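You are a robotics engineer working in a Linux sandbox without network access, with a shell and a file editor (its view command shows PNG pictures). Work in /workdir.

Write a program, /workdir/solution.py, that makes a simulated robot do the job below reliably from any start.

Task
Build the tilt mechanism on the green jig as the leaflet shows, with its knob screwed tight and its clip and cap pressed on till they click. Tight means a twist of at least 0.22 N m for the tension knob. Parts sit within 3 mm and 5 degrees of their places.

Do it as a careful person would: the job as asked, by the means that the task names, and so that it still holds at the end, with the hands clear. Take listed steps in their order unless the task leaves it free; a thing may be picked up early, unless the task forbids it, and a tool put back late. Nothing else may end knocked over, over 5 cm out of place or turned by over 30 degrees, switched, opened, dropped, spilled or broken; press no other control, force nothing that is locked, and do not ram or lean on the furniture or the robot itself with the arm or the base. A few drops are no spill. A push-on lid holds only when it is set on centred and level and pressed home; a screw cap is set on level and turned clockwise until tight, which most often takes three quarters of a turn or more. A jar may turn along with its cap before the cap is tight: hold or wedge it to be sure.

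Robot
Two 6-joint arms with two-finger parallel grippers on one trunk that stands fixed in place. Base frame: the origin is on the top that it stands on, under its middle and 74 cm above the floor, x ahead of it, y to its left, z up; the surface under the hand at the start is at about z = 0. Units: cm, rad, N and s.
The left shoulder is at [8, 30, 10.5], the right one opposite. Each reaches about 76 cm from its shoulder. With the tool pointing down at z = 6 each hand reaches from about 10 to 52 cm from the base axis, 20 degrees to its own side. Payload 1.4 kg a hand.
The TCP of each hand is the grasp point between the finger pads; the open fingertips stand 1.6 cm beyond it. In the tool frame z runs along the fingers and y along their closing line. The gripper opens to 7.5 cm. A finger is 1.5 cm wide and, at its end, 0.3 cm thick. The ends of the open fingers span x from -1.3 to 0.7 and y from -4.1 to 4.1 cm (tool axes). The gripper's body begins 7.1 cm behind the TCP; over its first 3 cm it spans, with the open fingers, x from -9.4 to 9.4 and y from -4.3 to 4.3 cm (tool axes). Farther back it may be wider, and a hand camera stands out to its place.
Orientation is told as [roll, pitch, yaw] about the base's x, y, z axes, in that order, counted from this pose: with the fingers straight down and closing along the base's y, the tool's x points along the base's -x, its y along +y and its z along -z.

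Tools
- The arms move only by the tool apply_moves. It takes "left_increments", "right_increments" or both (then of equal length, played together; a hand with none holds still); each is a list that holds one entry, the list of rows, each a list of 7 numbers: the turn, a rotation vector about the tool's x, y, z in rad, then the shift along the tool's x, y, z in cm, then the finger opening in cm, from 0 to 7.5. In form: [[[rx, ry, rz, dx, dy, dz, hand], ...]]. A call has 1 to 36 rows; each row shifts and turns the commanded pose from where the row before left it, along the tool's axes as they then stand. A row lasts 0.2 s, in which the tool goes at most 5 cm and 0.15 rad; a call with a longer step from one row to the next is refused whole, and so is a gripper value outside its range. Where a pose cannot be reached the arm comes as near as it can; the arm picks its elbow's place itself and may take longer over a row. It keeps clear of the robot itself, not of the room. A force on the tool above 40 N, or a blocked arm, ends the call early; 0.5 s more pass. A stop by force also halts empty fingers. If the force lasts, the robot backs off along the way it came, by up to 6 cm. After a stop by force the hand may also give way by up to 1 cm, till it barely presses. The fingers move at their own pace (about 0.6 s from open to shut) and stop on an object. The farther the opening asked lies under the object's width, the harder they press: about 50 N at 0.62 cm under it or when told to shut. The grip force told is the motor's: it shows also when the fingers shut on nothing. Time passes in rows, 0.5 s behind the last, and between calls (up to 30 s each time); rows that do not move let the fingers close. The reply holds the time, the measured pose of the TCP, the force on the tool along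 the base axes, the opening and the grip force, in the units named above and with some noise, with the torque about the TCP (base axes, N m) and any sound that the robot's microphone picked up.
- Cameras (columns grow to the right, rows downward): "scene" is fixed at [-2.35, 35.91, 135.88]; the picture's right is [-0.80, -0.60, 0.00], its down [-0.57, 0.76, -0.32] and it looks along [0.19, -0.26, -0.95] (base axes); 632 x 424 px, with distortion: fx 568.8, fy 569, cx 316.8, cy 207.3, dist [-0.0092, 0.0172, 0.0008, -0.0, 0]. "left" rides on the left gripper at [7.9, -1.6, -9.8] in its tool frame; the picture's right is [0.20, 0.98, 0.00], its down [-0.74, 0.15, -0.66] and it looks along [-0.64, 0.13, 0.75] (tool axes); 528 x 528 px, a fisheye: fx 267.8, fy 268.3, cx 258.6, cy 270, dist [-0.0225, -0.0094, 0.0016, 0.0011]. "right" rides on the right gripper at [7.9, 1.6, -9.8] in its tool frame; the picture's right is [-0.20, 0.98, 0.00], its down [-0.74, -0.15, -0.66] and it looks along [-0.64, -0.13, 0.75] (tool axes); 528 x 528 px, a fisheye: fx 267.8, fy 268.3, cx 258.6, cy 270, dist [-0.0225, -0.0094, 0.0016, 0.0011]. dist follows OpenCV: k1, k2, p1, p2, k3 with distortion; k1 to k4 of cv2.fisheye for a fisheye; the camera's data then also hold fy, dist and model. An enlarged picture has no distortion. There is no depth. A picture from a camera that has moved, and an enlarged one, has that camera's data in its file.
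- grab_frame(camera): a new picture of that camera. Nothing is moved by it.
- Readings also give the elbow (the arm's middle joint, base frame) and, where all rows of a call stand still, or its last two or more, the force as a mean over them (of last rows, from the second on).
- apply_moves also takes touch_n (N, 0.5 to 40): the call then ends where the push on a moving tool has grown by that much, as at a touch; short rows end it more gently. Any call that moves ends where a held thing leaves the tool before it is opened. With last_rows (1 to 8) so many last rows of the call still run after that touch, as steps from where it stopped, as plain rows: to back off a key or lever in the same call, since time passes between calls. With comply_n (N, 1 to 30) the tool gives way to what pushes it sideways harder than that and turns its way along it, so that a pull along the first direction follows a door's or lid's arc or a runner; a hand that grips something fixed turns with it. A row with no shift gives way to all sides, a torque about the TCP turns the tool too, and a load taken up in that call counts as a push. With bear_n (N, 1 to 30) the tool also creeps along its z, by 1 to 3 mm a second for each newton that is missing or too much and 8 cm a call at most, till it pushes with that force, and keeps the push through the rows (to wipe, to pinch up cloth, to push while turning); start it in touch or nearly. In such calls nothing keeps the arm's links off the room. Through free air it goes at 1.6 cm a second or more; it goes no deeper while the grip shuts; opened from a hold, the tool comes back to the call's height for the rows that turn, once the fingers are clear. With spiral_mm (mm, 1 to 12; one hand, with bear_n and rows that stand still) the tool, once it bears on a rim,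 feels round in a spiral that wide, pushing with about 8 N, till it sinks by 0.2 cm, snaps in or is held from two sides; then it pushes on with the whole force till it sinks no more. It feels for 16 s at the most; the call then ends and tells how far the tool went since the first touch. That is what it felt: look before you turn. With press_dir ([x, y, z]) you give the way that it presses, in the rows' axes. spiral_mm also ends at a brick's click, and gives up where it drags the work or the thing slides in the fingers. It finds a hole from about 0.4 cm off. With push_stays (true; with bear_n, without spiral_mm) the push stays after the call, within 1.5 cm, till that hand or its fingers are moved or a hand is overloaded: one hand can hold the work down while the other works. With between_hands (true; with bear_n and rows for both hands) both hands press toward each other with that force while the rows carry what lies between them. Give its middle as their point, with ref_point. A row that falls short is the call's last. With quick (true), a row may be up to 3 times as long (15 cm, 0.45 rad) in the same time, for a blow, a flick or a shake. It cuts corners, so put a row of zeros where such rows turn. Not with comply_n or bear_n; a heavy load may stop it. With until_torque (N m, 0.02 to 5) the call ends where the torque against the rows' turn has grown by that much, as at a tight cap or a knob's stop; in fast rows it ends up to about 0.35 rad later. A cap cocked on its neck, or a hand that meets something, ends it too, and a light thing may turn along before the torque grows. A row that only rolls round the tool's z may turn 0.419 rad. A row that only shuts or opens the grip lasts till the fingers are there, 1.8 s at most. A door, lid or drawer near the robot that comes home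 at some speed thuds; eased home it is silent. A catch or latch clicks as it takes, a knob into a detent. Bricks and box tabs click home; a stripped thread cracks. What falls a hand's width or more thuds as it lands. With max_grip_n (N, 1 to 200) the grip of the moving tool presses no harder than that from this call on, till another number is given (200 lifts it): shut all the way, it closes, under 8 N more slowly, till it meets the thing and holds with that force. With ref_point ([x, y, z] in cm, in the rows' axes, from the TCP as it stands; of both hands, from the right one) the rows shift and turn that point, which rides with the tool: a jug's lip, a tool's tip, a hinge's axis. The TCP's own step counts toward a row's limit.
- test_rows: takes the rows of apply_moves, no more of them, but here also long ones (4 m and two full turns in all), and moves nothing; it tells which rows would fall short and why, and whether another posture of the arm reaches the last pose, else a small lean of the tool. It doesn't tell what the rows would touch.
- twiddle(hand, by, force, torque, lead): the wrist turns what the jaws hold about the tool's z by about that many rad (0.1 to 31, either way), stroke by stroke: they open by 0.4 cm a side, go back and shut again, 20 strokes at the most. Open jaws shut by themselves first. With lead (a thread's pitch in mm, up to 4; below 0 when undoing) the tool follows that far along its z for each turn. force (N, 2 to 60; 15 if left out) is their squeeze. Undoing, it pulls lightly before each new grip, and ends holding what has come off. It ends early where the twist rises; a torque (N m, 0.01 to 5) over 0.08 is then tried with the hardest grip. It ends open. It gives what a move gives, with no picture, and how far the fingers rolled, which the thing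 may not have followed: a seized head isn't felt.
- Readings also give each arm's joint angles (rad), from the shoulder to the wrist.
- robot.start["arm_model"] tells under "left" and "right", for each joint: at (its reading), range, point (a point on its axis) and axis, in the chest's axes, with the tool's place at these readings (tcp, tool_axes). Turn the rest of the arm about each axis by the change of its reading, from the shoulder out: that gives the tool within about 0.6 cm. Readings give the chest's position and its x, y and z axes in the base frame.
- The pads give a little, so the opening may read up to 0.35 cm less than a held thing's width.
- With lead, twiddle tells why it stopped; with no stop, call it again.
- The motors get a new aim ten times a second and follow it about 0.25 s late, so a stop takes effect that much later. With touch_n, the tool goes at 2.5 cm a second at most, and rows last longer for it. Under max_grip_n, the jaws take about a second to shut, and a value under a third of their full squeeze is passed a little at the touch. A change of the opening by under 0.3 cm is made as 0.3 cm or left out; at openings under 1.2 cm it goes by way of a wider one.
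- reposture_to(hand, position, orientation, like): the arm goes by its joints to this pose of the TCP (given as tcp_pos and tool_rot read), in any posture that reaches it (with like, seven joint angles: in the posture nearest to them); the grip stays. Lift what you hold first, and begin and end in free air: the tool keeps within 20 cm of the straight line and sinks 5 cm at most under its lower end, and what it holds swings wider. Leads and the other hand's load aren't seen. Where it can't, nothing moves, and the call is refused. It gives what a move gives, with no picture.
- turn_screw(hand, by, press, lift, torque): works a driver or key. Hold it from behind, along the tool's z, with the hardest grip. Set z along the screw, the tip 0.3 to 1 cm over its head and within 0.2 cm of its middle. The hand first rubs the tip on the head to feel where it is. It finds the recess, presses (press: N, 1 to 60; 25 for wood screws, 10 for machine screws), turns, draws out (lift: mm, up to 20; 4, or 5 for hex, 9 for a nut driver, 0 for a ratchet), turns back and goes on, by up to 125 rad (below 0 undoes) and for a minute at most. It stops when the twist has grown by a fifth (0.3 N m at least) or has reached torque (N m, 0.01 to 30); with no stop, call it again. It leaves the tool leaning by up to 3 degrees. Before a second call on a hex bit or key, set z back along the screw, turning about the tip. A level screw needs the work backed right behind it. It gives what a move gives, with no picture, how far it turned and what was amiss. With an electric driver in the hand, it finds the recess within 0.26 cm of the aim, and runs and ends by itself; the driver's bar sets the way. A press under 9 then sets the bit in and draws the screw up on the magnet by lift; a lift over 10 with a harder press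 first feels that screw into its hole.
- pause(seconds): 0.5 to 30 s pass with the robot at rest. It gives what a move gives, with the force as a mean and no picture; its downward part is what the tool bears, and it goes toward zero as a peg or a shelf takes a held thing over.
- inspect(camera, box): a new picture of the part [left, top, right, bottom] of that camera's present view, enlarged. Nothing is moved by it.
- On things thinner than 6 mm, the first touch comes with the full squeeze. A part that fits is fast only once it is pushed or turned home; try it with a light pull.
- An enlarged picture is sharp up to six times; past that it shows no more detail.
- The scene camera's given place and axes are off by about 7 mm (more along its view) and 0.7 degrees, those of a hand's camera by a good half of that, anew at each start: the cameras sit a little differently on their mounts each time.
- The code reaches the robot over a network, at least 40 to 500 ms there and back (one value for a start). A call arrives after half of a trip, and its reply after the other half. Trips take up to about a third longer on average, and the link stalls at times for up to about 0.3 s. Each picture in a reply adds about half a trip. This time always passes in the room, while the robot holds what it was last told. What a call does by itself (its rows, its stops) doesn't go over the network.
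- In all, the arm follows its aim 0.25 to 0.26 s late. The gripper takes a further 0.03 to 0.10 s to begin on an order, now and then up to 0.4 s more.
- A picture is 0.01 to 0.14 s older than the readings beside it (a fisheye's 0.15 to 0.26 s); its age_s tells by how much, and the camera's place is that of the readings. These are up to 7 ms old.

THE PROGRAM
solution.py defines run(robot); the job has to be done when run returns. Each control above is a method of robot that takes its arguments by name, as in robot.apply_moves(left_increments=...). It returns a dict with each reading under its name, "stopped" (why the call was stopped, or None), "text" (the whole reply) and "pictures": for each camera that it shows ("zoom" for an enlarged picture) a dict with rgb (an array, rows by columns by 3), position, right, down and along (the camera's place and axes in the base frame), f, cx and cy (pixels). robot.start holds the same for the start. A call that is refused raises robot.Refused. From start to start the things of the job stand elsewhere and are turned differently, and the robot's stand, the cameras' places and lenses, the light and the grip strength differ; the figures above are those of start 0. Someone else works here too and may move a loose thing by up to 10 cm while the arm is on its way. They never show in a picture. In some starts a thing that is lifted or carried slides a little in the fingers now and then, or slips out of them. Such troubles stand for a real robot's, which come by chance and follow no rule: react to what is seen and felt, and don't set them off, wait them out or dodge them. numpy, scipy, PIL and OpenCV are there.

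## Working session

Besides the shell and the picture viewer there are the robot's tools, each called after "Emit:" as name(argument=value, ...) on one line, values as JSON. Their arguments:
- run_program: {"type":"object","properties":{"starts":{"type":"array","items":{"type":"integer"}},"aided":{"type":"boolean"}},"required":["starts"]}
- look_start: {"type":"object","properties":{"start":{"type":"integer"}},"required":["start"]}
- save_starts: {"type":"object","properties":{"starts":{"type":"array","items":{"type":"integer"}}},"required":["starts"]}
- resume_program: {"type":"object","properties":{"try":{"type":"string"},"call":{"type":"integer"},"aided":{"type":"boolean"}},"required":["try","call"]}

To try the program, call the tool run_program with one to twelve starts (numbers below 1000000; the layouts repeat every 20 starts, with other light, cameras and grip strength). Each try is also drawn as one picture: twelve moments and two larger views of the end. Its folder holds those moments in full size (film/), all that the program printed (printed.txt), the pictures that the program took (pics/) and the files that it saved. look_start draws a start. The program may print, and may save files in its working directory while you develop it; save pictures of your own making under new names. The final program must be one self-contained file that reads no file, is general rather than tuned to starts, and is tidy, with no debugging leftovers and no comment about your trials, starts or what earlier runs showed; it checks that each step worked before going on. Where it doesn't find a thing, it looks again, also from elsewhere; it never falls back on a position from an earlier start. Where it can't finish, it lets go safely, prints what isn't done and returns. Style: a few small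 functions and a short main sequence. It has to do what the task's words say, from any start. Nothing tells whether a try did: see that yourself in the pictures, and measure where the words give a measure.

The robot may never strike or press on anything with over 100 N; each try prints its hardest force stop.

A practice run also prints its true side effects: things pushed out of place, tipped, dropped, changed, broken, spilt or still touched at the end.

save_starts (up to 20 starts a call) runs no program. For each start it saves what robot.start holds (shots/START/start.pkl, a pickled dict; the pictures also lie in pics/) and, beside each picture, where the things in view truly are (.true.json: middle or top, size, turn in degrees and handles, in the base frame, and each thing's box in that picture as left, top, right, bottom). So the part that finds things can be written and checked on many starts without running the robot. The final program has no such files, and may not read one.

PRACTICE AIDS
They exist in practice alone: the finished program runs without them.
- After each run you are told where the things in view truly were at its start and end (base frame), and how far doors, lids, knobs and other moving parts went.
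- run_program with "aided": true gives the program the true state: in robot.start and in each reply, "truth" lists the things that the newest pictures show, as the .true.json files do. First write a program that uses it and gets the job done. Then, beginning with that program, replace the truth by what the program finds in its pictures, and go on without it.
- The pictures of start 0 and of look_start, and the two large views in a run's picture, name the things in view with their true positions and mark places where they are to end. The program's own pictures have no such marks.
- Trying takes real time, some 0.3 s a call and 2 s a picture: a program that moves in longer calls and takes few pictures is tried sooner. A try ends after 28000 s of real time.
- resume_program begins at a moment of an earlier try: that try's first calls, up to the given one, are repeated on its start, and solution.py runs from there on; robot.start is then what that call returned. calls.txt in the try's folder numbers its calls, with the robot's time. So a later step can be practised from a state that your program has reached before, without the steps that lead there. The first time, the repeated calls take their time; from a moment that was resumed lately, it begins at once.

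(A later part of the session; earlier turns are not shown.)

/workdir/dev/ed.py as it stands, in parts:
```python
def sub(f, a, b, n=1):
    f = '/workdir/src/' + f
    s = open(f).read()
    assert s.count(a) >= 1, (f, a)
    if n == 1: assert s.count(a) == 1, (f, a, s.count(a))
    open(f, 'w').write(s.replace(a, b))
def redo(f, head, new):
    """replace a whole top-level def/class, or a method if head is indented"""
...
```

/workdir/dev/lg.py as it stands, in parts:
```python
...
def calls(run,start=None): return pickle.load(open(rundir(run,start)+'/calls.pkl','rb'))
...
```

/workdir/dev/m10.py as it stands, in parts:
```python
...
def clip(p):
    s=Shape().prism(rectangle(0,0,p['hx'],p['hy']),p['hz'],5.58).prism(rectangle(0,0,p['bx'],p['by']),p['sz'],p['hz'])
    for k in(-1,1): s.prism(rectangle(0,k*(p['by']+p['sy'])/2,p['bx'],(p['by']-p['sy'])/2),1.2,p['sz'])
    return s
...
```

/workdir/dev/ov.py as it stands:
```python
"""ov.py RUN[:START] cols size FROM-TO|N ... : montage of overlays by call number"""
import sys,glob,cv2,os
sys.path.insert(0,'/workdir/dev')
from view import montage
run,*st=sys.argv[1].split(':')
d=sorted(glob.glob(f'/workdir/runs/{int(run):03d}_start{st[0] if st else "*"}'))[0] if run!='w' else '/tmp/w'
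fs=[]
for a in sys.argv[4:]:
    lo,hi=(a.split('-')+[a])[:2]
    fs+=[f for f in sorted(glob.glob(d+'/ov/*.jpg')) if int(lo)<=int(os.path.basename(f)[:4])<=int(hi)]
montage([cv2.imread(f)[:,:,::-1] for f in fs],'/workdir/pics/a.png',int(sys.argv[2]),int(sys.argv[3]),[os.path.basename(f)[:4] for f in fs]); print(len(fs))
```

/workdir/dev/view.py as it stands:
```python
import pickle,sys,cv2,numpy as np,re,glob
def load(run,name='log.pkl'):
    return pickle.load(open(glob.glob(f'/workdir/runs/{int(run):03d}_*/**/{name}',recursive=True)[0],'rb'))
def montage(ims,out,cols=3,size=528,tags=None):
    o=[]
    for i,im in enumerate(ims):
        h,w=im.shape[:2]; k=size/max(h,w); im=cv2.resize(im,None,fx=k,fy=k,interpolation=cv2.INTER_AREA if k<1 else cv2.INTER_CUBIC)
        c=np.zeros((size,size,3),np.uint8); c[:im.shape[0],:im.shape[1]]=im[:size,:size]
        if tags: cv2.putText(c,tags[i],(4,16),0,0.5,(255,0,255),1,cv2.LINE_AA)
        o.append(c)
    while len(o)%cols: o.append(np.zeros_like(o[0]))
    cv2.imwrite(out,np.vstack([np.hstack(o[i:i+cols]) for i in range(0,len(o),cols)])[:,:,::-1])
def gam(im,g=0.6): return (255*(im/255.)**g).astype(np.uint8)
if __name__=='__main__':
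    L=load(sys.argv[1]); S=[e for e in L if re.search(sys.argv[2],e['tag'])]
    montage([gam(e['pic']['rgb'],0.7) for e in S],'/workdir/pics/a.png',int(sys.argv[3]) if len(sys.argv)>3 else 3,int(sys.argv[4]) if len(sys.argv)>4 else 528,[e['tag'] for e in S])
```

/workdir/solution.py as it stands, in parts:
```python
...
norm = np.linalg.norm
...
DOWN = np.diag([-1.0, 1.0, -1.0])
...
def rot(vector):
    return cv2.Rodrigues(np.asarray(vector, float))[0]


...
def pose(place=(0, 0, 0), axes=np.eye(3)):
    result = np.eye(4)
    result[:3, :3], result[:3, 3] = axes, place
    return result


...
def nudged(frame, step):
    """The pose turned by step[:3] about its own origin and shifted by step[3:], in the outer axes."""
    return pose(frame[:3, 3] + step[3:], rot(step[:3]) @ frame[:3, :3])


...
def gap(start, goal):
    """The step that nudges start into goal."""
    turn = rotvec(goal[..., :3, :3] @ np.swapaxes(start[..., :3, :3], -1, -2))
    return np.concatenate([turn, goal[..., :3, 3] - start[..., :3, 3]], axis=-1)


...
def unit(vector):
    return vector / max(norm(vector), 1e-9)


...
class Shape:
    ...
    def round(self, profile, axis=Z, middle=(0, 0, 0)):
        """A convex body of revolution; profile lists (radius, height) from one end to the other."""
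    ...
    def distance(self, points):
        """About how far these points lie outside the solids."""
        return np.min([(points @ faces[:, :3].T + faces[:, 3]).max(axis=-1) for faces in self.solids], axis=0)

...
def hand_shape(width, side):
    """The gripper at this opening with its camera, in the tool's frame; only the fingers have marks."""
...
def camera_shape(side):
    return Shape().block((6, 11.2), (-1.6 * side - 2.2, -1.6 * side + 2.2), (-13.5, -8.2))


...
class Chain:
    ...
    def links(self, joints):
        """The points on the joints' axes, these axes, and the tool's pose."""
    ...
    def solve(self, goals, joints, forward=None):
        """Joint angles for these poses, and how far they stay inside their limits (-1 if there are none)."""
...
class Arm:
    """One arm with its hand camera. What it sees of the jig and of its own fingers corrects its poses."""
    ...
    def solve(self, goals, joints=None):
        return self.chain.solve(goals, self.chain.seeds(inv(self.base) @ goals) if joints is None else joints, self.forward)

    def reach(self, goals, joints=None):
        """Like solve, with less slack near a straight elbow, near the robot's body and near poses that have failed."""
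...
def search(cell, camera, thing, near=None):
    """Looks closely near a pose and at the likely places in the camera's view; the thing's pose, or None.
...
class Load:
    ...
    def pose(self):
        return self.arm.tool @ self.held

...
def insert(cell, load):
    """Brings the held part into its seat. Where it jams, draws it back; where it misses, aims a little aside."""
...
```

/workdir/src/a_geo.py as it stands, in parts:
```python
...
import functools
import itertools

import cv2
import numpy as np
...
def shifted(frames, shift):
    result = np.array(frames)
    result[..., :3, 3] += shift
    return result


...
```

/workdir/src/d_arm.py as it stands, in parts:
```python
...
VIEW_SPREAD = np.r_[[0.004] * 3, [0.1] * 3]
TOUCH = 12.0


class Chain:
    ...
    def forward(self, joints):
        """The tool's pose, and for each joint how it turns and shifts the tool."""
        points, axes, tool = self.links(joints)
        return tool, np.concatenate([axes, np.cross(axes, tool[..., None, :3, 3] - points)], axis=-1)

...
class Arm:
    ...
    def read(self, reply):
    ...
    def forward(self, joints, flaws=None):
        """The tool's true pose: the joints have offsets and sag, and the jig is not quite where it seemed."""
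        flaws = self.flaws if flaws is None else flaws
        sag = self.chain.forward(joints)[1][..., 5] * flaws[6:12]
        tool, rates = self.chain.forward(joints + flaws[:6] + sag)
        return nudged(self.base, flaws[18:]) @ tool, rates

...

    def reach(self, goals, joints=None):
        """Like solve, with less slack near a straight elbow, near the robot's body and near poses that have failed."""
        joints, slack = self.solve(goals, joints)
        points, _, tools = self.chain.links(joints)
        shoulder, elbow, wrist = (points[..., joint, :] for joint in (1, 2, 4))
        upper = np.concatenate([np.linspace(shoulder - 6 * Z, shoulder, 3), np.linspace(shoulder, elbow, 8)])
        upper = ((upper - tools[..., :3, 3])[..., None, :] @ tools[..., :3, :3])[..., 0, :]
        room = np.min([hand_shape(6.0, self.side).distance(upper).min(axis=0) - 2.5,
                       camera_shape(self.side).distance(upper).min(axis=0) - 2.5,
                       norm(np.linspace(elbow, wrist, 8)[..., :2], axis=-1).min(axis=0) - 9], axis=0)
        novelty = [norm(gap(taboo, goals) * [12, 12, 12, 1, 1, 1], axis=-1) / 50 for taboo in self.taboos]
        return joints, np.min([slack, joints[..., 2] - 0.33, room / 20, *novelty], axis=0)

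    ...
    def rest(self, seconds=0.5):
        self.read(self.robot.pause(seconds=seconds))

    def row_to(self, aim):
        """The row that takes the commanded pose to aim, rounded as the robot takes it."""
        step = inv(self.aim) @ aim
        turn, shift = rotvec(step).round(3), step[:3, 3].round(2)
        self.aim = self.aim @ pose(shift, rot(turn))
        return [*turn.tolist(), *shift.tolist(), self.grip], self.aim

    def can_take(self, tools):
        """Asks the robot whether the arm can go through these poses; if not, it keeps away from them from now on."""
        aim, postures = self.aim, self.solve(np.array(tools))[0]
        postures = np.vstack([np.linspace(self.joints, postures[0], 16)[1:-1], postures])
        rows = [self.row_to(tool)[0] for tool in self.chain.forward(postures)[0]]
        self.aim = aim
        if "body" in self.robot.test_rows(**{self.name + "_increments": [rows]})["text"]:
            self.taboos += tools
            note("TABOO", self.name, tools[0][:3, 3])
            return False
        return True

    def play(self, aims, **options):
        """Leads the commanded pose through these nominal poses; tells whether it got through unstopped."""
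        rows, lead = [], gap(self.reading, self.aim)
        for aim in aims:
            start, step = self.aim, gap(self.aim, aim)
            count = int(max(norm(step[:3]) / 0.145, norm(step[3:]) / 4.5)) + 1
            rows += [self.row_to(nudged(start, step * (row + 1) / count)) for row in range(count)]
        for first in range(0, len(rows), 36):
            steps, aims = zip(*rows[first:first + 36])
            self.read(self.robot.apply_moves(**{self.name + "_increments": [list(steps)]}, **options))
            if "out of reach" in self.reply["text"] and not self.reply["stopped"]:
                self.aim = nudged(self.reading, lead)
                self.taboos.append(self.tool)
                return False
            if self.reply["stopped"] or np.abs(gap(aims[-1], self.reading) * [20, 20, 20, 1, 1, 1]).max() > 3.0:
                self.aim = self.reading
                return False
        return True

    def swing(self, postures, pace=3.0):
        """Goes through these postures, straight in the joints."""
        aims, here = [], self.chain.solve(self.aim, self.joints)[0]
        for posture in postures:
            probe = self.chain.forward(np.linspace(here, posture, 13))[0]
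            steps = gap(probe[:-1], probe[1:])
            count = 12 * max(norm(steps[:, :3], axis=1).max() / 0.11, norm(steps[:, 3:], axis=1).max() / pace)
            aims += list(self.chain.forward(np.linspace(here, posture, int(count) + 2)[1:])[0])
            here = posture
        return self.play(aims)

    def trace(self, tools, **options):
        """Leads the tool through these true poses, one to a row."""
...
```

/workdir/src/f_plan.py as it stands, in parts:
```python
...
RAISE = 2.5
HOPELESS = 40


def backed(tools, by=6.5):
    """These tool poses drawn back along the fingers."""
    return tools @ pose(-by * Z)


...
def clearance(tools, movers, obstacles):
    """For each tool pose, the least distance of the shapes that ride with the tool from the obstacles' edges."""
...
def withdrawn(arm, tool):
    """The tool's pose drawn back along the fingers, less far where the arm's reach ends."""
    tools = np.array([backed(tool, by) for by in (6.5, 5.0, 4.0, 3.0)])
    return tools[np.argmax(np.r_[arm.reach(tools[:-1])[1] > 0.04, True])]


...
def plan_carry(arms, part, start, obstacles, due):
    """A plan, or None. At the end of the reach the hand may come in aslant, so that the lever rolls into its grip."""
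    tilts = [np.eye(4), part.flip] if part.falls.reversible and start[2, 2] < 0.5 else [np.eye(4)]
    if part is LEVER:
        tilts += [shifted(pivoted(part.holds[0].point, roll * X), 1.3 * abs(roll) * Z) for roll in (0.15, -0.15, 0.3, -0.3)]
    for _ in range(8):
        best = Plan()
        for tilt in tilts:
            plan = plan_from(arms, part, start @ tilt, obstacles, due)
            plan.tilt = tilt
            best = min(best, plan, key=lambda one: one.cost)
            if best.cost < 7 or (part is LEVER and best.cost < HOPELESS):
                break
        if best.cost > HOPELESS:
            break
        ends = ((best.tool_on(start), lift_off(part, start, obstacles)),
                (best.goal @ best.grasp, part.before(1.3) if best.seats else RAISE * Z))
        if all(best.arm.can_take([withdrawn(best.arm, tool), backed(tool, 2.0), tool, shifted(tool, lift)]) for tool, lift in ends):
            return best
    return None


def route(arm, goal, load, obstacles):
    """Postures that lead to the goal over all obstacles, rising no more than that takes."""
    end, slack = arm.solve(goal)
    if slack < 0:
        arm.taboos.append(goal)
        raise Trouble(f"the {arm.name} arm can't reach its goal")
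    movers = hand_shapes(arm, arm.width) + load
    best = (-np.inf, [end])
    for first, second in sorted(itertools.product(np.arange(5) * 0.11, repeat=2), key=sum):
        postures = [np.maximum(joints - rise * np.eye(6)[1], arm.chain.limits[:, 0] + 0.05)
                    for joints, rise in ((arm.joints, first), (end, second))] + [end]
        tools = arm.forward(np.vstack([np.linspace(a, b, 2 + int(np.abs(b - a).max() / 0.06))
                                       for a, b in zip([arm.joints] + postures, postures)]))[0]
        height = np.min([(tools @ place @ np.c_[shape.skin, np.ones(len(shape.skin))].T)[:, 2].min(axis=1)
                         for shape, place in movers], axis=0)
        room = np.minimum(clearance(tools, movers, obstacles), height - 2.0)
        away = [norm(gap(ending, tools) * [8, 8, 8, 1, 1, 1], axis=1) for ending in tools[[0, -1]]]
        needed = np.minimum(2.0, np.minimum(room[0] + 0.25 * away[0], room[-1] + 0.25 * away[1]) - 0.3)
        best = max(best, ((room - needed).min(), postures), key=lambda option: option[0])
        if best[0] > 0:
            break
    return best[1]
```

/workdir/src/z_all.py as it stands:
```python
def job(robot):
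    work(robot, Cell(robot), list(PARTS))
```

View /workdir/pics/a.png

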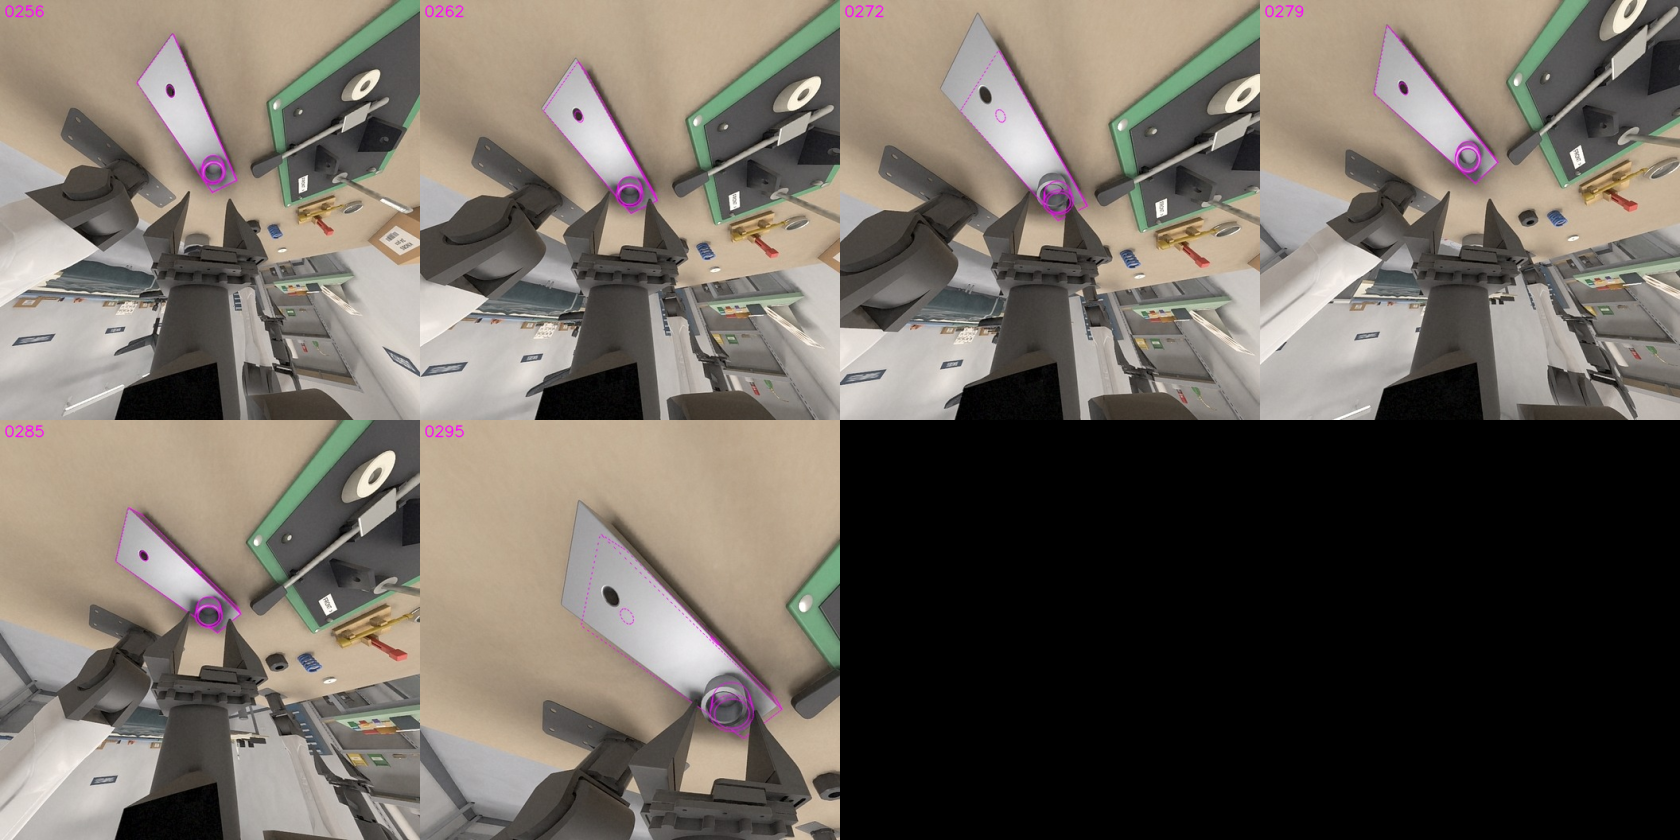

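```bash
cd /workdir/dev; cat > t8.py <<'E'
import sys,pickle,re; sys.path.insert(0,'/workdir')
from solution import *
def rd(r,a): return pose(r[a+'_tcp_pos'],Rotation.from_euler('xyz',r[a+'_tool_rot']).as_matrix()@DOWN)
def go(run,a,lo,hi):
    s,log=pickle.load(open(f'/workdir/runs/{run}/calls.pkl','rb'))
    for H in ('all','row','before','meas'):
        C=rd(s,a); out=[]
        for i,(n,k,r) in enumerate(log[:hi],1):
            if n!='apply_moves' or a+'_increments' not in k: continue
            rows=k[a+'_increments'][0]; m=re.search(r'out of reach.*?row (\d+)',r['text']); 
            if m and H!='all': rows=rows[:int(m.group(1))-(H=='before')]
            for w in rows: C=C@pose(w[3:6],rot(w[:3]))
            if r['stopped'] or (m and H=='meas'): C=rd(r,a)
            if i>=lo and (m or i>hi-3 or i==lo): out.append(f"   {i} {'*' if m else ' '} {len(k[a+'_increments'][0])} {np.round(gap(rd(r,a),C),2)}")
        print(H); print('\n'.join(out[:4]+out[4:][-2:]))
    for i,(n,k,r) in enumerate(log[:hi],1):
        if 'out of reach' in r['text']: print(i,r['stopped'],r['time'],log[i-2][2].get('time'),[l for l in r['text'].split('\n') if 'reach' in l or 'command' in l]); break
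go('031_start165','left',235,260); go('031_start167','right',737,760); go('031_start170','left',533,545);go('030_start173','left',244,252)
E
python3 t8.py
```

```text
all
   235   2 [ 0.01 -0.01 -0.    0.18  0.13  0.27]
   238 * 32 [-0.15  0.19  1.99 -0.53 -2.88  0.78]
   239 * 25 [ 0.66 -0.28 -2.27  3.68 -2.47 -4.14]
   258   1 [ 0.65 -0.37 -2.34  3.13  3.96 -5.29]
   259   1 [ 0.65 -0.37 -2.34  2.78  3.06 -5.22]
   260   1 [ 0.65 -0.37 -2.34  2.54  2.54 -5.18]
row
   235   2 [ 0.01 -0.01 -0.    0.18  0.13  0.27]
   238 * 32 [-0.05  0.12  0.17 -3.01 -0.69 -0.04]
   239 * 25 [-0.09  0.09  0.17 -1.19 -0.99 -0.37]
   258   1 [-0.01  0.03  0.11  0.04  0.06 -0.21]
   259   1 [-0.01  0.03  0.11  0.03  0.16 -0.21]
   260   1 [-0.02  0.03  0.11  0.01  0.16 -0.19]
before
   235   2 [ 0.01 -0.01 -0.    0.18  0.13  0.27]
   238 * 32 [-0.05  0.12  0.07 -2.82 -0.69 -0.07]
   239 * 25 [-0.06  0.04 -0.03 -0.73 -1.03  0.  ]
   258   1 [ 0.01 -0.02 -0.09  0.03 -0.13  0.14]
   259   1 [ 0.01 -0.02 -0.08  0.11 -0.09  0.18]
   260   1 [ 0.01 -0.02 -0.09  0.12 -0.13  0.21]
meas
   235   2 [ 0.01 -0.01 -0.    0.18  0.13  0.27]
   238 * 32 [0. 0. 0. 0. 0. 0.]
   239 * 25 [0. 0. 0. 0. 0. 0.]
   258   1 [ 0.07 -0.06 -0.06  1.09  1.3  -0.05]
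   259   1 [ 0.07 -0.06 -0.06  1.16  1.34  0.03]
   260   1 [ 0.07 -0.05 -0.06  1.16  1.3   0.09]
238 None 276.1 None ["left hand out of reach, approached as far as the arm can: row 14 (row 14: the arm would meet the robot's body; short by 0.1 cm and 0.052 rad)"]
all
   739 * 2 [ 0.    0.   -0.01  0.41  0.7  -0.67]
   742 * 1 [ 0.    0.    0.01 -0.07  1.16 -1.3 ]
   758   1 [ 0.    0.01  0.01 -0.19  1.14 -1.42]
row
   739 * 2 [ 0.    0.   -0.01  0.41  0.7  -0.67]
   742 * 1 [ 0.    0.    0.01 -0.07  1.16 -1.3 ]
   758   1 [ 0.    0.01  0.01 -0.19  1.14 -1.42]
before
   739 * 2 [ 0.    0.   -0.02  0.62  0.35  0.21]
   742 * 1 [ 0.    0.   -0.02  0.62  0.34  0.21]
   758   1 [ 0.    0.01 -0.02  0.52  0.32  0.09]
meas
   739 * 2 [0. 0. 0. 0. 0. 0.]
   742 * 1 [0. 0. 0. 0. 0. 0.]
   758   1 [ 0.    0.    0.   -0.11 -0.01 -0.12]
739 None 971.1 None ['right hand out of reach, approached as far as the arm can: row 2 (row 2: the arm would meet the other arm; short by 0.7 cm and 0.0 rad)']
all
   533   7 [ 0.    0.   -0.    0.15 -0.04 -0.18]
   536 * 3 [-0.    0.    0.   -0.02  0.08  1.07]
   543   3 [ 0.01  0.    0.   -0.04  0.05  0.74]
   544   1 [0.   0.01 0.   0.01 0.07 0.87]
row
   533   7 [ 0.    0.   -0.    0.15 -0.04 -0.18]
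   536 * 3 [-0.    0.    0.   -0.02  0.08  1.07]
   543   3 [ 0.01  0.    0.   -0.04  0.05  0.74]
   544   1 [0.   0.01 0.   0.01 0.07 0.87]
before
   533   7 [ 0.    0.   -0.    0.15 -0.04 -0.18]
   536 * 3 [0.   0.   0.   0.14 0.06 0.02]
   543   3 [ 0.01  0.    0.    0.11  0.02 -0.31]
   544   1 [ 0.    0.01  0.    0.16  0.05 -0.17]
meas
   533   7 [ 0.    0.   -0.    0.15 -0.04 -0.18]
   536 * 3 [0. 0. 0. 0. 0. 0.]
   543   3 [ 0.01 -0.   -0.   -0.01 -0.02 -0.34]
   544   1 [ 0.    0.   -0.    0.05  0.   -0.21]
536 None 1145.7 None ['left hand out of reach, approached as far as the arm can: row 3 (row 3: joint 4 at its end (1 is at the shoulder); short by 1.0 cm and 0.0 rad)']
all
   244   18 [ 0.01 -0.    0.   -0.11  0.15 -0.09]
   247 * 3 [ 0.01 -0.   -0.   -0.09  0.5  -0.88]
   248 * 1 [ 0.01 -0.01 -0.   -0.12  0.78 -1.37]
   249 * 1 [ 0.02 -0.01 -0.   -0.16  1.07 -1.86]
   251 * 1 [ 0.02 -0.02 -0.01 -0.24  1.63 -2.83]
   252 * 1 [ 0.03 -0.02 -0.01 -0.28  1.91 -3.31]
row
   244   18 [ 0.01 -0.    0.   -0.11  0.15 -0.09]
   247 * 3 [ 0.01 -0.   -0.   -0.09  0.5  -0.88]
   248 * 1 [ 0.01 -0.01 -0.   -0.12  0.78 -1.37]
   249 * 1 [ 0.02 -0.01 -0.   -0.16  1.07 -1.86]
   251 * 1 [ 0.02 -0.02 -0.01 -0.24  1.63 -2.83]
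   252 * 1 [ 0.03 -0.02 -0.01 -0.28  1.91 -3.31]
before
   244   18 [ 0.01 -0.    0.   -0.11  0.15 -0.09]
   247 * 3 [ 0.   -0.01 -0.    0.1  -0.09  0.42]
   248 * 1 [ 0.   -0.01 -0.    0.12 -0.08  0.42]
   249 * 1 [ 0.   -0.01 -0.    0.12 -0.08  0.42]
   251 * 1 [ 0.   -0.01 -0.    0.12 -0.08  0.43]
   252 * 1 [ 0.   -0.01 -0.    0.12 -0.08  0.43]
meas
   244   18 [ 0.01 -0.    0.   -0.11  0.15 -0.09]
   247 * 3 [0. 0. 0. 0. 0. 0.]
   248 * 1 [0. 0. 0. 0. 0. 0.]
   249 * 1 [0. 0. 0. 0. 0. 0.]
   251 * 1 [0. 0. 0. 0. 0. 0.]
   252 * 1 [0. 0. 0. 0. 0. 0.]
247 None 309.1 None ["left hand out of reach, approached as far as the arm can: row 3 (row 3: the arm would meet the robot's body; short by 0.9 cm and 0.0 rad)"]
```

```bash
cd /workdir/dev; cat > t9.py <<'E'
import sys,pickle,re,glob; sys.path.insert(0,'/workdir')
from solution import *
def rd(r,a): return pose(r[a+'_tcp_pos'],Rotation.from_euler('xyz',r[a+'_tool_rot']).as_matrix()@DOWN)
class Rb: pass
def room(arm,joints):
    points, _, tools = arm.chain.links(joints)
    shoulder, elbow, wrist = (points[..., joint, :] for joint in (1, 2, 4))
    upper = np.concatenate([np.linspace(shoulder - 6 * Z, shoulder, 3), np.linspace(shoulder, elbow, 8)])
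    upper = ((upper - tools[..., :3, 3])[..., None, :] @ tools[..., :3, :3])[..., 0, :]
    return np.array([hand_shape(6.0, arm.side).distance(upper).min(axis=0) - 2.5, camera_shape(arm.side).distance(upper).min(axis=0) - 2.5,norm(np.linspace(elbow, wrist, 8)[..., :2], axis=-1).min(axis=0) - 9])
for run in sorted(glob.glob('/workdir/runs/0[23]*/calls.pkl')):
    if run<'/workdir/runs/023': continue
    s,log=pickle.load(open(run,'rb')); rb=Rb(); rb.start=s
    if log and log[0][0]=='old': continue
    for a in ('left','right'):
        arm=Arm(rb,a); C=rd(s,a); J=arm.joints; low=[]
        for i,(n,k,r) in enumerate(log,1):
            if n!='apply_moves' or a+'_increments' not in k: continue
            rows=k[a+'_increments'][0]; m=re.search(r'out of reach.*?row (\d+).*short by ([\d.]+) cm and ([\d.]+) rad',r['text'])
            if m: rows=rows[:int(m.group(1))]
            Cs=[C]
            for w in rows: Cs.append(Cs[-1]@pose(w[3:6],rot(w[:3])))
            C=Cs[-1]
            if m:
                back=gap(C,Cs[-2]); C=nudged(C,np.r_[unit(back[:3])*min(float(m.group(3)),norm(back[:3])),unit(back[3:])*min(float(m.group(2)),norm(back[3:]))])
                q=arm.chain.solve(C,np.delete(r[a+'_joint angles'],2))[0]
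                if 'body' in r['text'] and (not low or low[-1]!=i-1 and len(low)<4): print(run[14:26],i,a,'body',room(arm,q),q, C[:3,3],r[a+'_grip_width'])
                low.append(i)
            elif r['stopped']: C=rd(r,a)
            elif np.abs(gap(C,rd(r,a))*[20,20,20,1,1,1]).max()>3: print(run[14:26],i,a,'far',gap(C,rd(r,a))); C=rd(r,a)
E
python3 t9.py
```

```text
023_start125 202 left body [ 5.39  0.71 20.49] [ 0.47 -0.39  2.38  1.17  1.52 -0.48] [17.67 25.52  6.5 ] 3.67
023_start125 257 left body [ 2.14  3.08 17.28] [ 0.74 -0.58  2.43  1.29  1.55 -1.08] [16.35 25.47  7.58] 5.72
023_start126 502 right far [ 0.06 -0.16  0.04  3.23  1.86  2.09]
023_start126 504 right far [-0.07  0.15 -0.03 -3.23 -1.7  -2.12]
026_start146 219 left far [ 0.02  0.14 -0.04 -3.    0.99  0.86]
029_start104 676 right far [-0.14  0.02 -0.02 -0.6  -3.15 -0.57]
029_start104 684 right far [-0.16  0.06 -0.02 -1.46 -3.58 -0.39]
029_start104 686 right far [ 0.17 -0.06  0.02  1.61  3.54  0.28]
030_start173 247 left body [ 2.24  6.54 21.41] [ 0.07 -0.64  2.44  1.36  1.92  1.72] [17.69 30.82  7.39] 5.74
030_start173 403 left far [-0.07  0.01  0.03  0.55  1.07  3.17]
031_start165 238 left body [ 5.11  1.06 20.32] [ 0.49 -0.43  2.4   1.16  1.51 -0.52] [17.59 25.14  6.46] 3.66
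```

```bash
cd /workdir/dev; python3 ov.py 031:170 4 420 503-542; for f in cs.py t6.py grab.py; do echo "## $f"; cat $f; done; ls *.pkl cases* 2>/dev/null | head -30
```

```text
8
## cs.py
import sys,glob,pickle; sys.path.insert(0,'/workdir')
from solution import *
import solution as S
NAMES={t.name:t for t in PARTS+[JIG]}
def dec(d): return dict(d,rgb=cv2.imdecode(d['rgb'],1)) if d['rgb'].ndim<3 else d
class Case:
    def __init__(s,f):
        c=s.c=pickle.load(open(f,'rb')); s.f=f.split('/')[-1][:-4]; s.part=NAMES[c['part']]
        bl=[(hand_shape(*c['hand'][:2]),c['hand'][2])] if c['hand'] else []
        s.pics=[Picture(dec(p),c['cam'],bl) for p in c['pics']]; s.whole=Picture(dec(c['whole']),c['cam'],bl)
        cell=s.cell=Cell.__new__(Cell); cell.base=c['base']; cell.places={NAMES[k]:v for k,v in c['places'].items()}; cell.fixtures={ROBOT:c['base']}
        if c['leaflet'] is not None: cell.fixtures[LEAFLET]=c['leaflet']
        s.known=cell.shapes(s.part)+list(cell.fixtures.items())
        if c['rest'] is not None: cell.fixtures[REST]=c['rest']
        s.name='hand' if c['hand'] else 'scene'; s.height_error=.4 if c['hand'] else .15
        s.inview=norm(np.cross(unit(carry(c['guess'],s.part.middle)-c['cam'][:3,3]),c['true']-c['cam'][:3,3]))<c['reach']+.5
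    def err(s,T):
        lo,hi=s.part.shape.skin.min(0),s.part.shape.skin.max(0); return carry(T,(lo+hi)/2)-s.c['true']
## t6.py
from cs import *
import time
S.note=lambda *a:None; S.show=lambda *a:None
import os
fs=sorted(f for a in sys.argv[3:] for f in glob.glob(f'/workdir/cases/*{a}*.pkl'))[int(sys.argv[1])::int(sys.argv[2])]
os.makedirs('/tmp/t6',exist_ok=True)
for f in fs:
    k=Case(f)
    if not k.inview: continue
    g=k.c["guess"]; g=shifted(g,np.r_[-k.err(g)[:2]+np.random.default_rng(0).normal(0,.4,2),-k.err(g)[2]]) if norm(k.err(g))>1 else g
    S.close_ups=lambda *a:k.pics; t=time.time()

    fit=examine_fallen(k,k.part,g,k.known,k.cell.obstacles(k.part),False)
    e=k.err(fit.pose); eo=norm(k.err(k.c['pose']))
    print(k.f[4:],k.part.name.split()[1],k.name,'R%d'%k.c['reach'],'in' if k.inview else '--',f"old {k.c['share']:.2f} {eo:.1f} | new {fit.share:.2f} n{fit.count:.0f} err {norm(e):.1f} dis{k.part.disorder(fit.pose)} tilt {np.degrees(np.arccos(np.clip(fit.pose[2,2],-1,1))):.0f}/{k.c['tilt']}",'' if norm(e)<1 else 'WRONG',round(time.time()-t),flush=True)
    cv2.imwrite(f'/tmp/t6/{k.f}.jpg',overlay(k.pics[-1],(k.part.shape,fit.pose))[:,:,::-1])
## grab.py
"""grab.py RUN_DIR : replays a try and saves the inputs of each examine_fallen"""
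import sys,os,pickle,importlib.util,numpy as np,cv2
d='/workdir/runs/'+sys.argv[1]; os.makedirs('/tmp/w'+sys.argv[1],exist_ok=True); os.chdir('/tmp/w'+sys.argv[1])
spec=importlib.util.spec_from_file_location('solution',d+'/solution.py'); S=importlib.util.module_from_spec(spec); sys.modules['solution']=S; spec.loader.exec_module(S)
S.show=lambda *a:None; S.checkpoint=lambda *a:None
class R: start=None
spy=S.Spy(R(),d+'/calls.pkl',10**6); S.judge.truth={}; S.judge.jig=None; S.judge.feed(spy.start)
cur={}
old_search=S.search
def search(cell,camera,thing,near=None):
    cur['cell']=cell; cur['near']=near; cur['first']=len(S._LOG)
    return old_search(cell,camera,thing,near)
S.search=search
old_cu=S.close_ups
def cu(*a):
    cur['pics']=old_cu(*a); return cur['pics']
S.close_ups=cu
old=S.examine_fallen
def enc(data): return dict(data,rgb=cv2.imencode('.png',data['rgb'])[1])
def ef(camera,part,guess,reach,known,ob):
    fit=old(camera,part,guess,reach,known,ob); cell=cur['cell']; t=S.judge.truth[part.name]
    whole=next(iter(S._LOG[cur['first']][2]['pictures'].values()))
    hand=None if camera.name=='scene' else (round(camera.width,1),camera.side,camera.tool)
    pickle.dump(dict(part=part.name,guess=guess,reach=reach,places={k.name:v for k,v in cell.places.items()},base=cell.base,
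        leaflet=cell.fixtures.get(S.LEAFLET),rest=cell.fixtures.get(S.REST),pics=[enc(p.data) for p in cur['pics']],whole=whole,cam=cur['pics'][0].pose,hand=hand,
        true=np.array(t['centre'])-S.judge.jig,tilt=t['tilt'],share=fit.share,pose=fit.pose),open(f'/workdir/cases/{sys.argv[1]}_{len(S._LOG):04d}.pkl','wb'))
    n=cur.setdefault(part.name,[0]); n[0]+=1
    if n[0]>22: sys.exit()
    return fit
S.examine_fallen=ef
S.job(spy)
c5.pkl
c5b.pkl
c5c.pkl
cal7.pkl
sc.pkl
t3.pkl
```

View /workdir/pics/a.png

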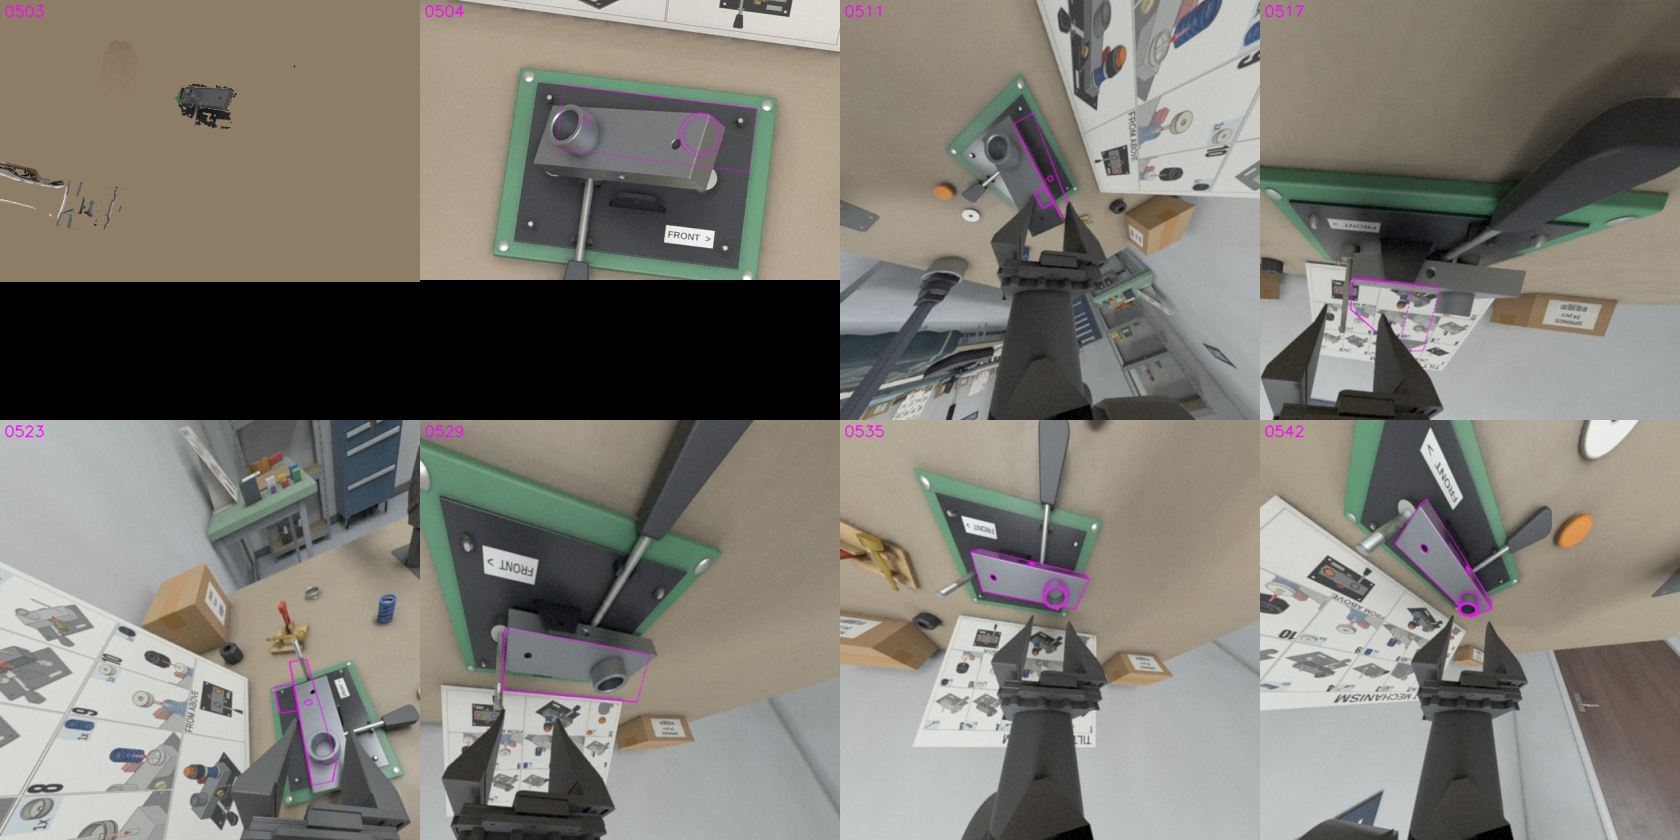

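```bash
cd /workdir/src; PYTHONPATH=/workdir/dev python3 - <<'E'
from ed import *
sub('a_geo.py','import itertools\n','import itertools\nimport re\n')
redo('d_arm.py','    def reach(','''    def elbow_room(self, joints):
        """How far the hand and its camera stay from the upper arm, and the forearm from the mast."""
        points, _, tools = self.chain.links(joints)
        shoulder, elbow, wrist = (points[..., joint, :] for joint in (1, 2, 4))
        upper = np.concatenate([np.linspace(shoulder - 6 * Z, shoulder, 3), np.linspace(shoulder, elbow, 8)])
        upper = ((upper - tools[..., :3, 3])[..., None, :] @ tools[..., :3, :3])[..., 0, :]
        return np.min([hand_shape(6.0, self.side).distance(upper).min(axis=0) - 4.0,
                       camera_shape(self.side).distance(upper).min(axis=0) - 3.0,
                       norm(np.linspace(elbow, wrist, 8)[..., :2], axis=-1).min(axis=0) - 9], axis=0)

    def reach(self, goals, joints=None):
        """Like solve, with less slack near a straight elbow, near the robot's body and near poses that have failed."""
        joints, slack = self.solve(goals, joints)
        novelty = [norm(gap(taboo, goals) * [12, 12, 12, 1, 1, 1], axis=-1) / 50 for taboo in self.taboos]
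        return joints, np.min([slack, joints[..., 2] - 0.33, self.elbow_room(joints) / 20, *novelty], axis=0)
''')
redo('d_arm.py','    def play(','''    def play(self, aims, **options):
        """Leads the commanded pose through these nominal poses; tells whether the tool has followed it all the way."""
        rows, passed = [], [self.aim]
        for aim in aims:
            start, step = self.aim, gap(self.aim, aim)
            count = int(max(norm(step[:3]) / 0.145, norm(step[3:]) / 4.5)) + 1
            for row in range(count):
                rows.append(self.row_to(nudged(start, step * (row + 1) / count)))
                passed.append(self.aim)
        for first in range(0, len(rows), 36):
            self.read(self.robot.apply_moves(**{self.name + "_increments": [rows[first:first + 36]]}, **options))
            if not self.has_followed(passed[first:first + 37]):
                return False
        return True

    def has_followed(self, aims):
        """Whether the last call has led the tool through these poses. Notes where the commanded pose has got to."""
        short = SHORTFALL.search(self.reply["text"])
        if self.reply["stopped"]:
            self.aim = self.reading
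            return False
        if short:
            row, cm, rad = int(short[1]), float(short[2]), float(short[3])
            turn, shift = gap(aims[row], aims[row - 1]).reshape(2, 3)
            self.aim = nudged(aims[row], np.r_[unit(turn) * min(rad, norm(turn)), unit(shift) * min(cm, norm(shift))])
            self.rest()
            self.taboos.append(self.tool)
            return False
        self.aim = aims[-1]
        return np.abs(gap(self.aim, self.reading) * [20, 20, 20, 1, 1, 1]).max() < 3.0
''')
sub('d_arm.py','return [*turn.tolist(), *shift.tolist(), self.grip], self.aim','return [*turn.tolist(), *shift.tolist(), self.grip]')
sub('d_arm.py','rows = [self.row_to(tool)[0] for','rows = [self.row_to(tool) for')
sub('d_arm.py','TOUCH = 12.0\n','TOUCH = 12.0\nSHORTFALL = re.compile(r"out of reach.*?row (\\d+).*?short by ([\\d.]+) cm and ([\\d.]+) rad")\n')
sub('f_plan.py','''    for first, second in sorted(itertools.product(np.arange(5) * 0.11, repeat=2), key=sum):
        postures = [np.maximum(joints - rise * np.eye(6)[1], arm.chain.limits[:, 0] + 0.05)
                    for joints, rise in ((arm.joints, first), (end, second))] + [end]
''','''    for first, second in sorted(itertools.product(range(len(DETOURS)), repeat=2), key=sum):
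        postures = [raised(arm, arm.joints, *DETOURS[first]), raised(arm, end, *DETOURS[second]), end]
''')
sub('f_plan.py','''        tools = arm.forward(np.vstack([np.linspace(a, b, 2 + int(np.abs(b - a).max() / 0.06))
                                       for a, b in zip([arm.joints] + postures, postures)]))[0]
''','''        joints = np.vstack([np.linspace(a, b, 2 + int(np.abs(b - a).max() / 0.06))
                            for a, b in zip([arm.joints] + postures, postures)])
        tools = arm.forward(joints)[0]
''')
sub('f_plan.py','room = np.minimum(clearance(tools, movers, obstacles), height - 2.0)','room = np.min([clearance(tools, movers, obstacles), height - 2.0, arm.elbow_room(joints) + 0.6], axis=0)')
sub('f_plan.py','def route(arm','''def raised(arm, joints, rise, stretch):
    """This posture with the upper arm raised and, if it is folded, the elbow opened."""
    stretch *= joints[2] > 1.5
    return np.clip(joints + (0, -rise, -stretch, stretch, 0, 0), *(arm.chain.limits + (0.05, -0.05)).T)


def route(arm''')
sub('f_plan.py','HOPELESS = 40\n','HOPELESS = 40\nDETOURS = ((0, 0), (0.11, 0), (0.22, 0), (0.33, 0), (0.44, 0), (0, 0.35), (0.22, 0.35))\n')
sub('f_plan.py','''        if all(best.arm.can_take([withdrawn(best.arm, tool), backed(tool, 2.0), tool, shifted(tool, lift)]) for tool, lift in ends):
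''','''        ways = ([withdrawn(best.arm, tool), backed(tool, 2.0), tool, shifted(tool, lift)] for tool, lift in ends)
        if all(best.arm.can_take(tools) for tools in ways):
''')
E
sed -n '/def elbow_room/,/def calibrate/p' d_arm.py | tail -5; ./mk.sh z_all.py; cd ../dev; python3 t2.py 0 1 2 3 4 5 6 7 8 9 > /tmp/a1 & python3 t2.py 10 11 12 13 14 15 16 17 18 19 > /tmp/a2; wait; cat /tmp/a1 /tmp/a2; ls /workdir/cases | wc -l
```

```text
        joints, slack = self.solve(goals, joints)
        novelty = [norm(gap(taboo, goals) * [12, 12, 12, 1, 1, 1], axis=-1) / 50 for taboo in self.taboos]
        return joints, np.min([slack, joints[..., 2] - 0.33, self.elbow_room(joints) / 20, *novelty], axis=0)

    def calibrate(self):
 0 stop 0.2l15|leve 1.6l25|hous 4.5l-25* 1.0l45|pin 1.5r45|clip 1.0r35|cup 1.2r25|spri 1.8r35|disc 1.0r35|knob 0.4r35|cap 1.4r45 9
 1 stop 0.1l5|leve 1.4l25|hous 0.7l35|pin 1.5l45|clip 1.6l55|cup 1.0l35|spri 1.2r45|disc 0.9l35|knob 0.5r45|cap 1.6l45 7
 2 stop 0.1l5|leve 3.6l15 1.6l15|hous 0.9l35|pin 2.7r45|clip 1.1l35|cup 1.3r45|spri 1.2r45|disc 1.1r45|knob 0.5r45|cap 1.5l45 6
 3 stop 0.1l5|leve 1.7l15|hous 4.6l5* 0.4l35|pin 1.5l45|clip 1.1l45|cup 1.0l35|spri 1.2r45|disc 1.1r45|knob 0.5r45|cap 1.6l45 9
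 4 stop 0.3l25|leve 1.4l25|hous 1.4r55|pin 1.5r45|clip 1.0r35|cup 1.2r35|spri 1.0r35|disc 0.9r35|knob 0.4r35|cap 2.1l55 6
 5 stop 0.1l5|leve 1.2l15|hous 3.6l-5* 0.4l35|pin 1.5l45|clip 1.6l55|cup 1.3r45|spri 1.0l35|disc 1.1r45|knob 0.4l35|cap 1.5l45 8
 6 stop 0.1l5|leve 4.8l45|hous 3.1l25* 0.4l35|pin 1.5r45|clip 2.2l45*|cup 1.0l35|spri 1.2r45|disc 1.1r45|knob 0.5r45|cap 1.8l45 8
 7 stop 0.2l15|leve 1.7l25|hous 0.6l45|pin 1.5r45|clip 1.0r35|cup 1.2r35|spri 1.0r35|disc 0.9r35|knob 0.4r35|cap 4.9l-5 1.4r45 10
 8 stop 0.1l5|leve 3.6l15 1.5l15|hous 1.0l35|pin 1.7l45|clip 1.7l45|cup 1.0l35|spri 1.7r55|disc 0.9l35|knob 0.5r45|cap 1.7l45 7
 9 stop 0.2l15|leve 3.6l15 1.6l15|hous 0.7l35|pin 1.5l45|clip 0.9l25|cup 1.1l35|spri 1.7l55|disc 1.0r45|knob 0.5r45|cap 4.3l35 7
10 stop 0.1l5|leve 4.3l15 2.4r55|hous 1.7l35|pin 1.6r45|clip 2.7r65|cup 1.3r45|spri 1.0l35|disc 0.9l35|knob 0.5r45|cap 1.6l45 7
11 stop 0.1l5|leve 1.2l15|hous 0.8l35|pin 1.5r45|clip 2.2l45*|cup 1.1l45|spri 1.2r45|disc 1.0r45|knob 0.9l45|cap 4.2r65 6
12 stop 0.1l5|leve 1.6l15|hous 0.7l35|pin 2.6r55|clip 2.5l45*|cup 1.0l35|spri 1.7r55|disc 1.0l45|knob 0.5r45|cap 1.6l45 7
13 stop 0.1l5|leve 2.1l15|hous 3.4l-5* 0.5l35|pin 1.5r45|clip 2.6r65|cup 1.0l35|spri 1.2r45|disc 1.0l45|knob 0.5r45|cap 1.7l45 8
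14 stop 0.1l5|leve 2.4l15|hous 3.7l35*|pin 1.6r45|clip 2.7r65|cup 1.3r45|spri 1.0l35|disc 1.0r45|knob 0.5l45|cap 1.5l45 6
15 stop 0.2l15|leve 1.4l25|hous 1.0r55|pin 1.5r45|clip 1.0r35|cup 1.2r35|spri 1.1r35|disc 0.9r35|knob 0.4r35|cap 1.5r45 7
16 stop 0.3l25|leve 3.6l15 1.6l15|hous 3.3l35*|pin 1.5l45|clip 1.6l55|cup 1.4r45|spri 1.0l35|disc 0.9l35|knob 0.5r45|cap 1.8l45 8
17 stop 0.1l5|leve 1.7l15|hous 0.4l35|pin 1.6l45|clip 2.7r65|cup 1.3r45|spri 1.0l35|disc 1.0r45|knob 1.9l45|cap 1.5l45 7
18 stop 0.2l15|leve 3.1l15 1.4r25|hous 3.4l-5* 0.9l45|pin 1.5r45|clip 1.1r35|cup 1.3r35|spri 3.4r65|disc 0.9r35|knob 1.7r35|cap 1.9r55 9
19 stop 0.1l5|leve 1.5l15|hous 0.4l35|pin 1.5r45|clip 1.1r45|cup 1.1r25|spri 1.0r35|disc 2.0r25|knob 0.4r35|cap 2.8l55 7
133
```

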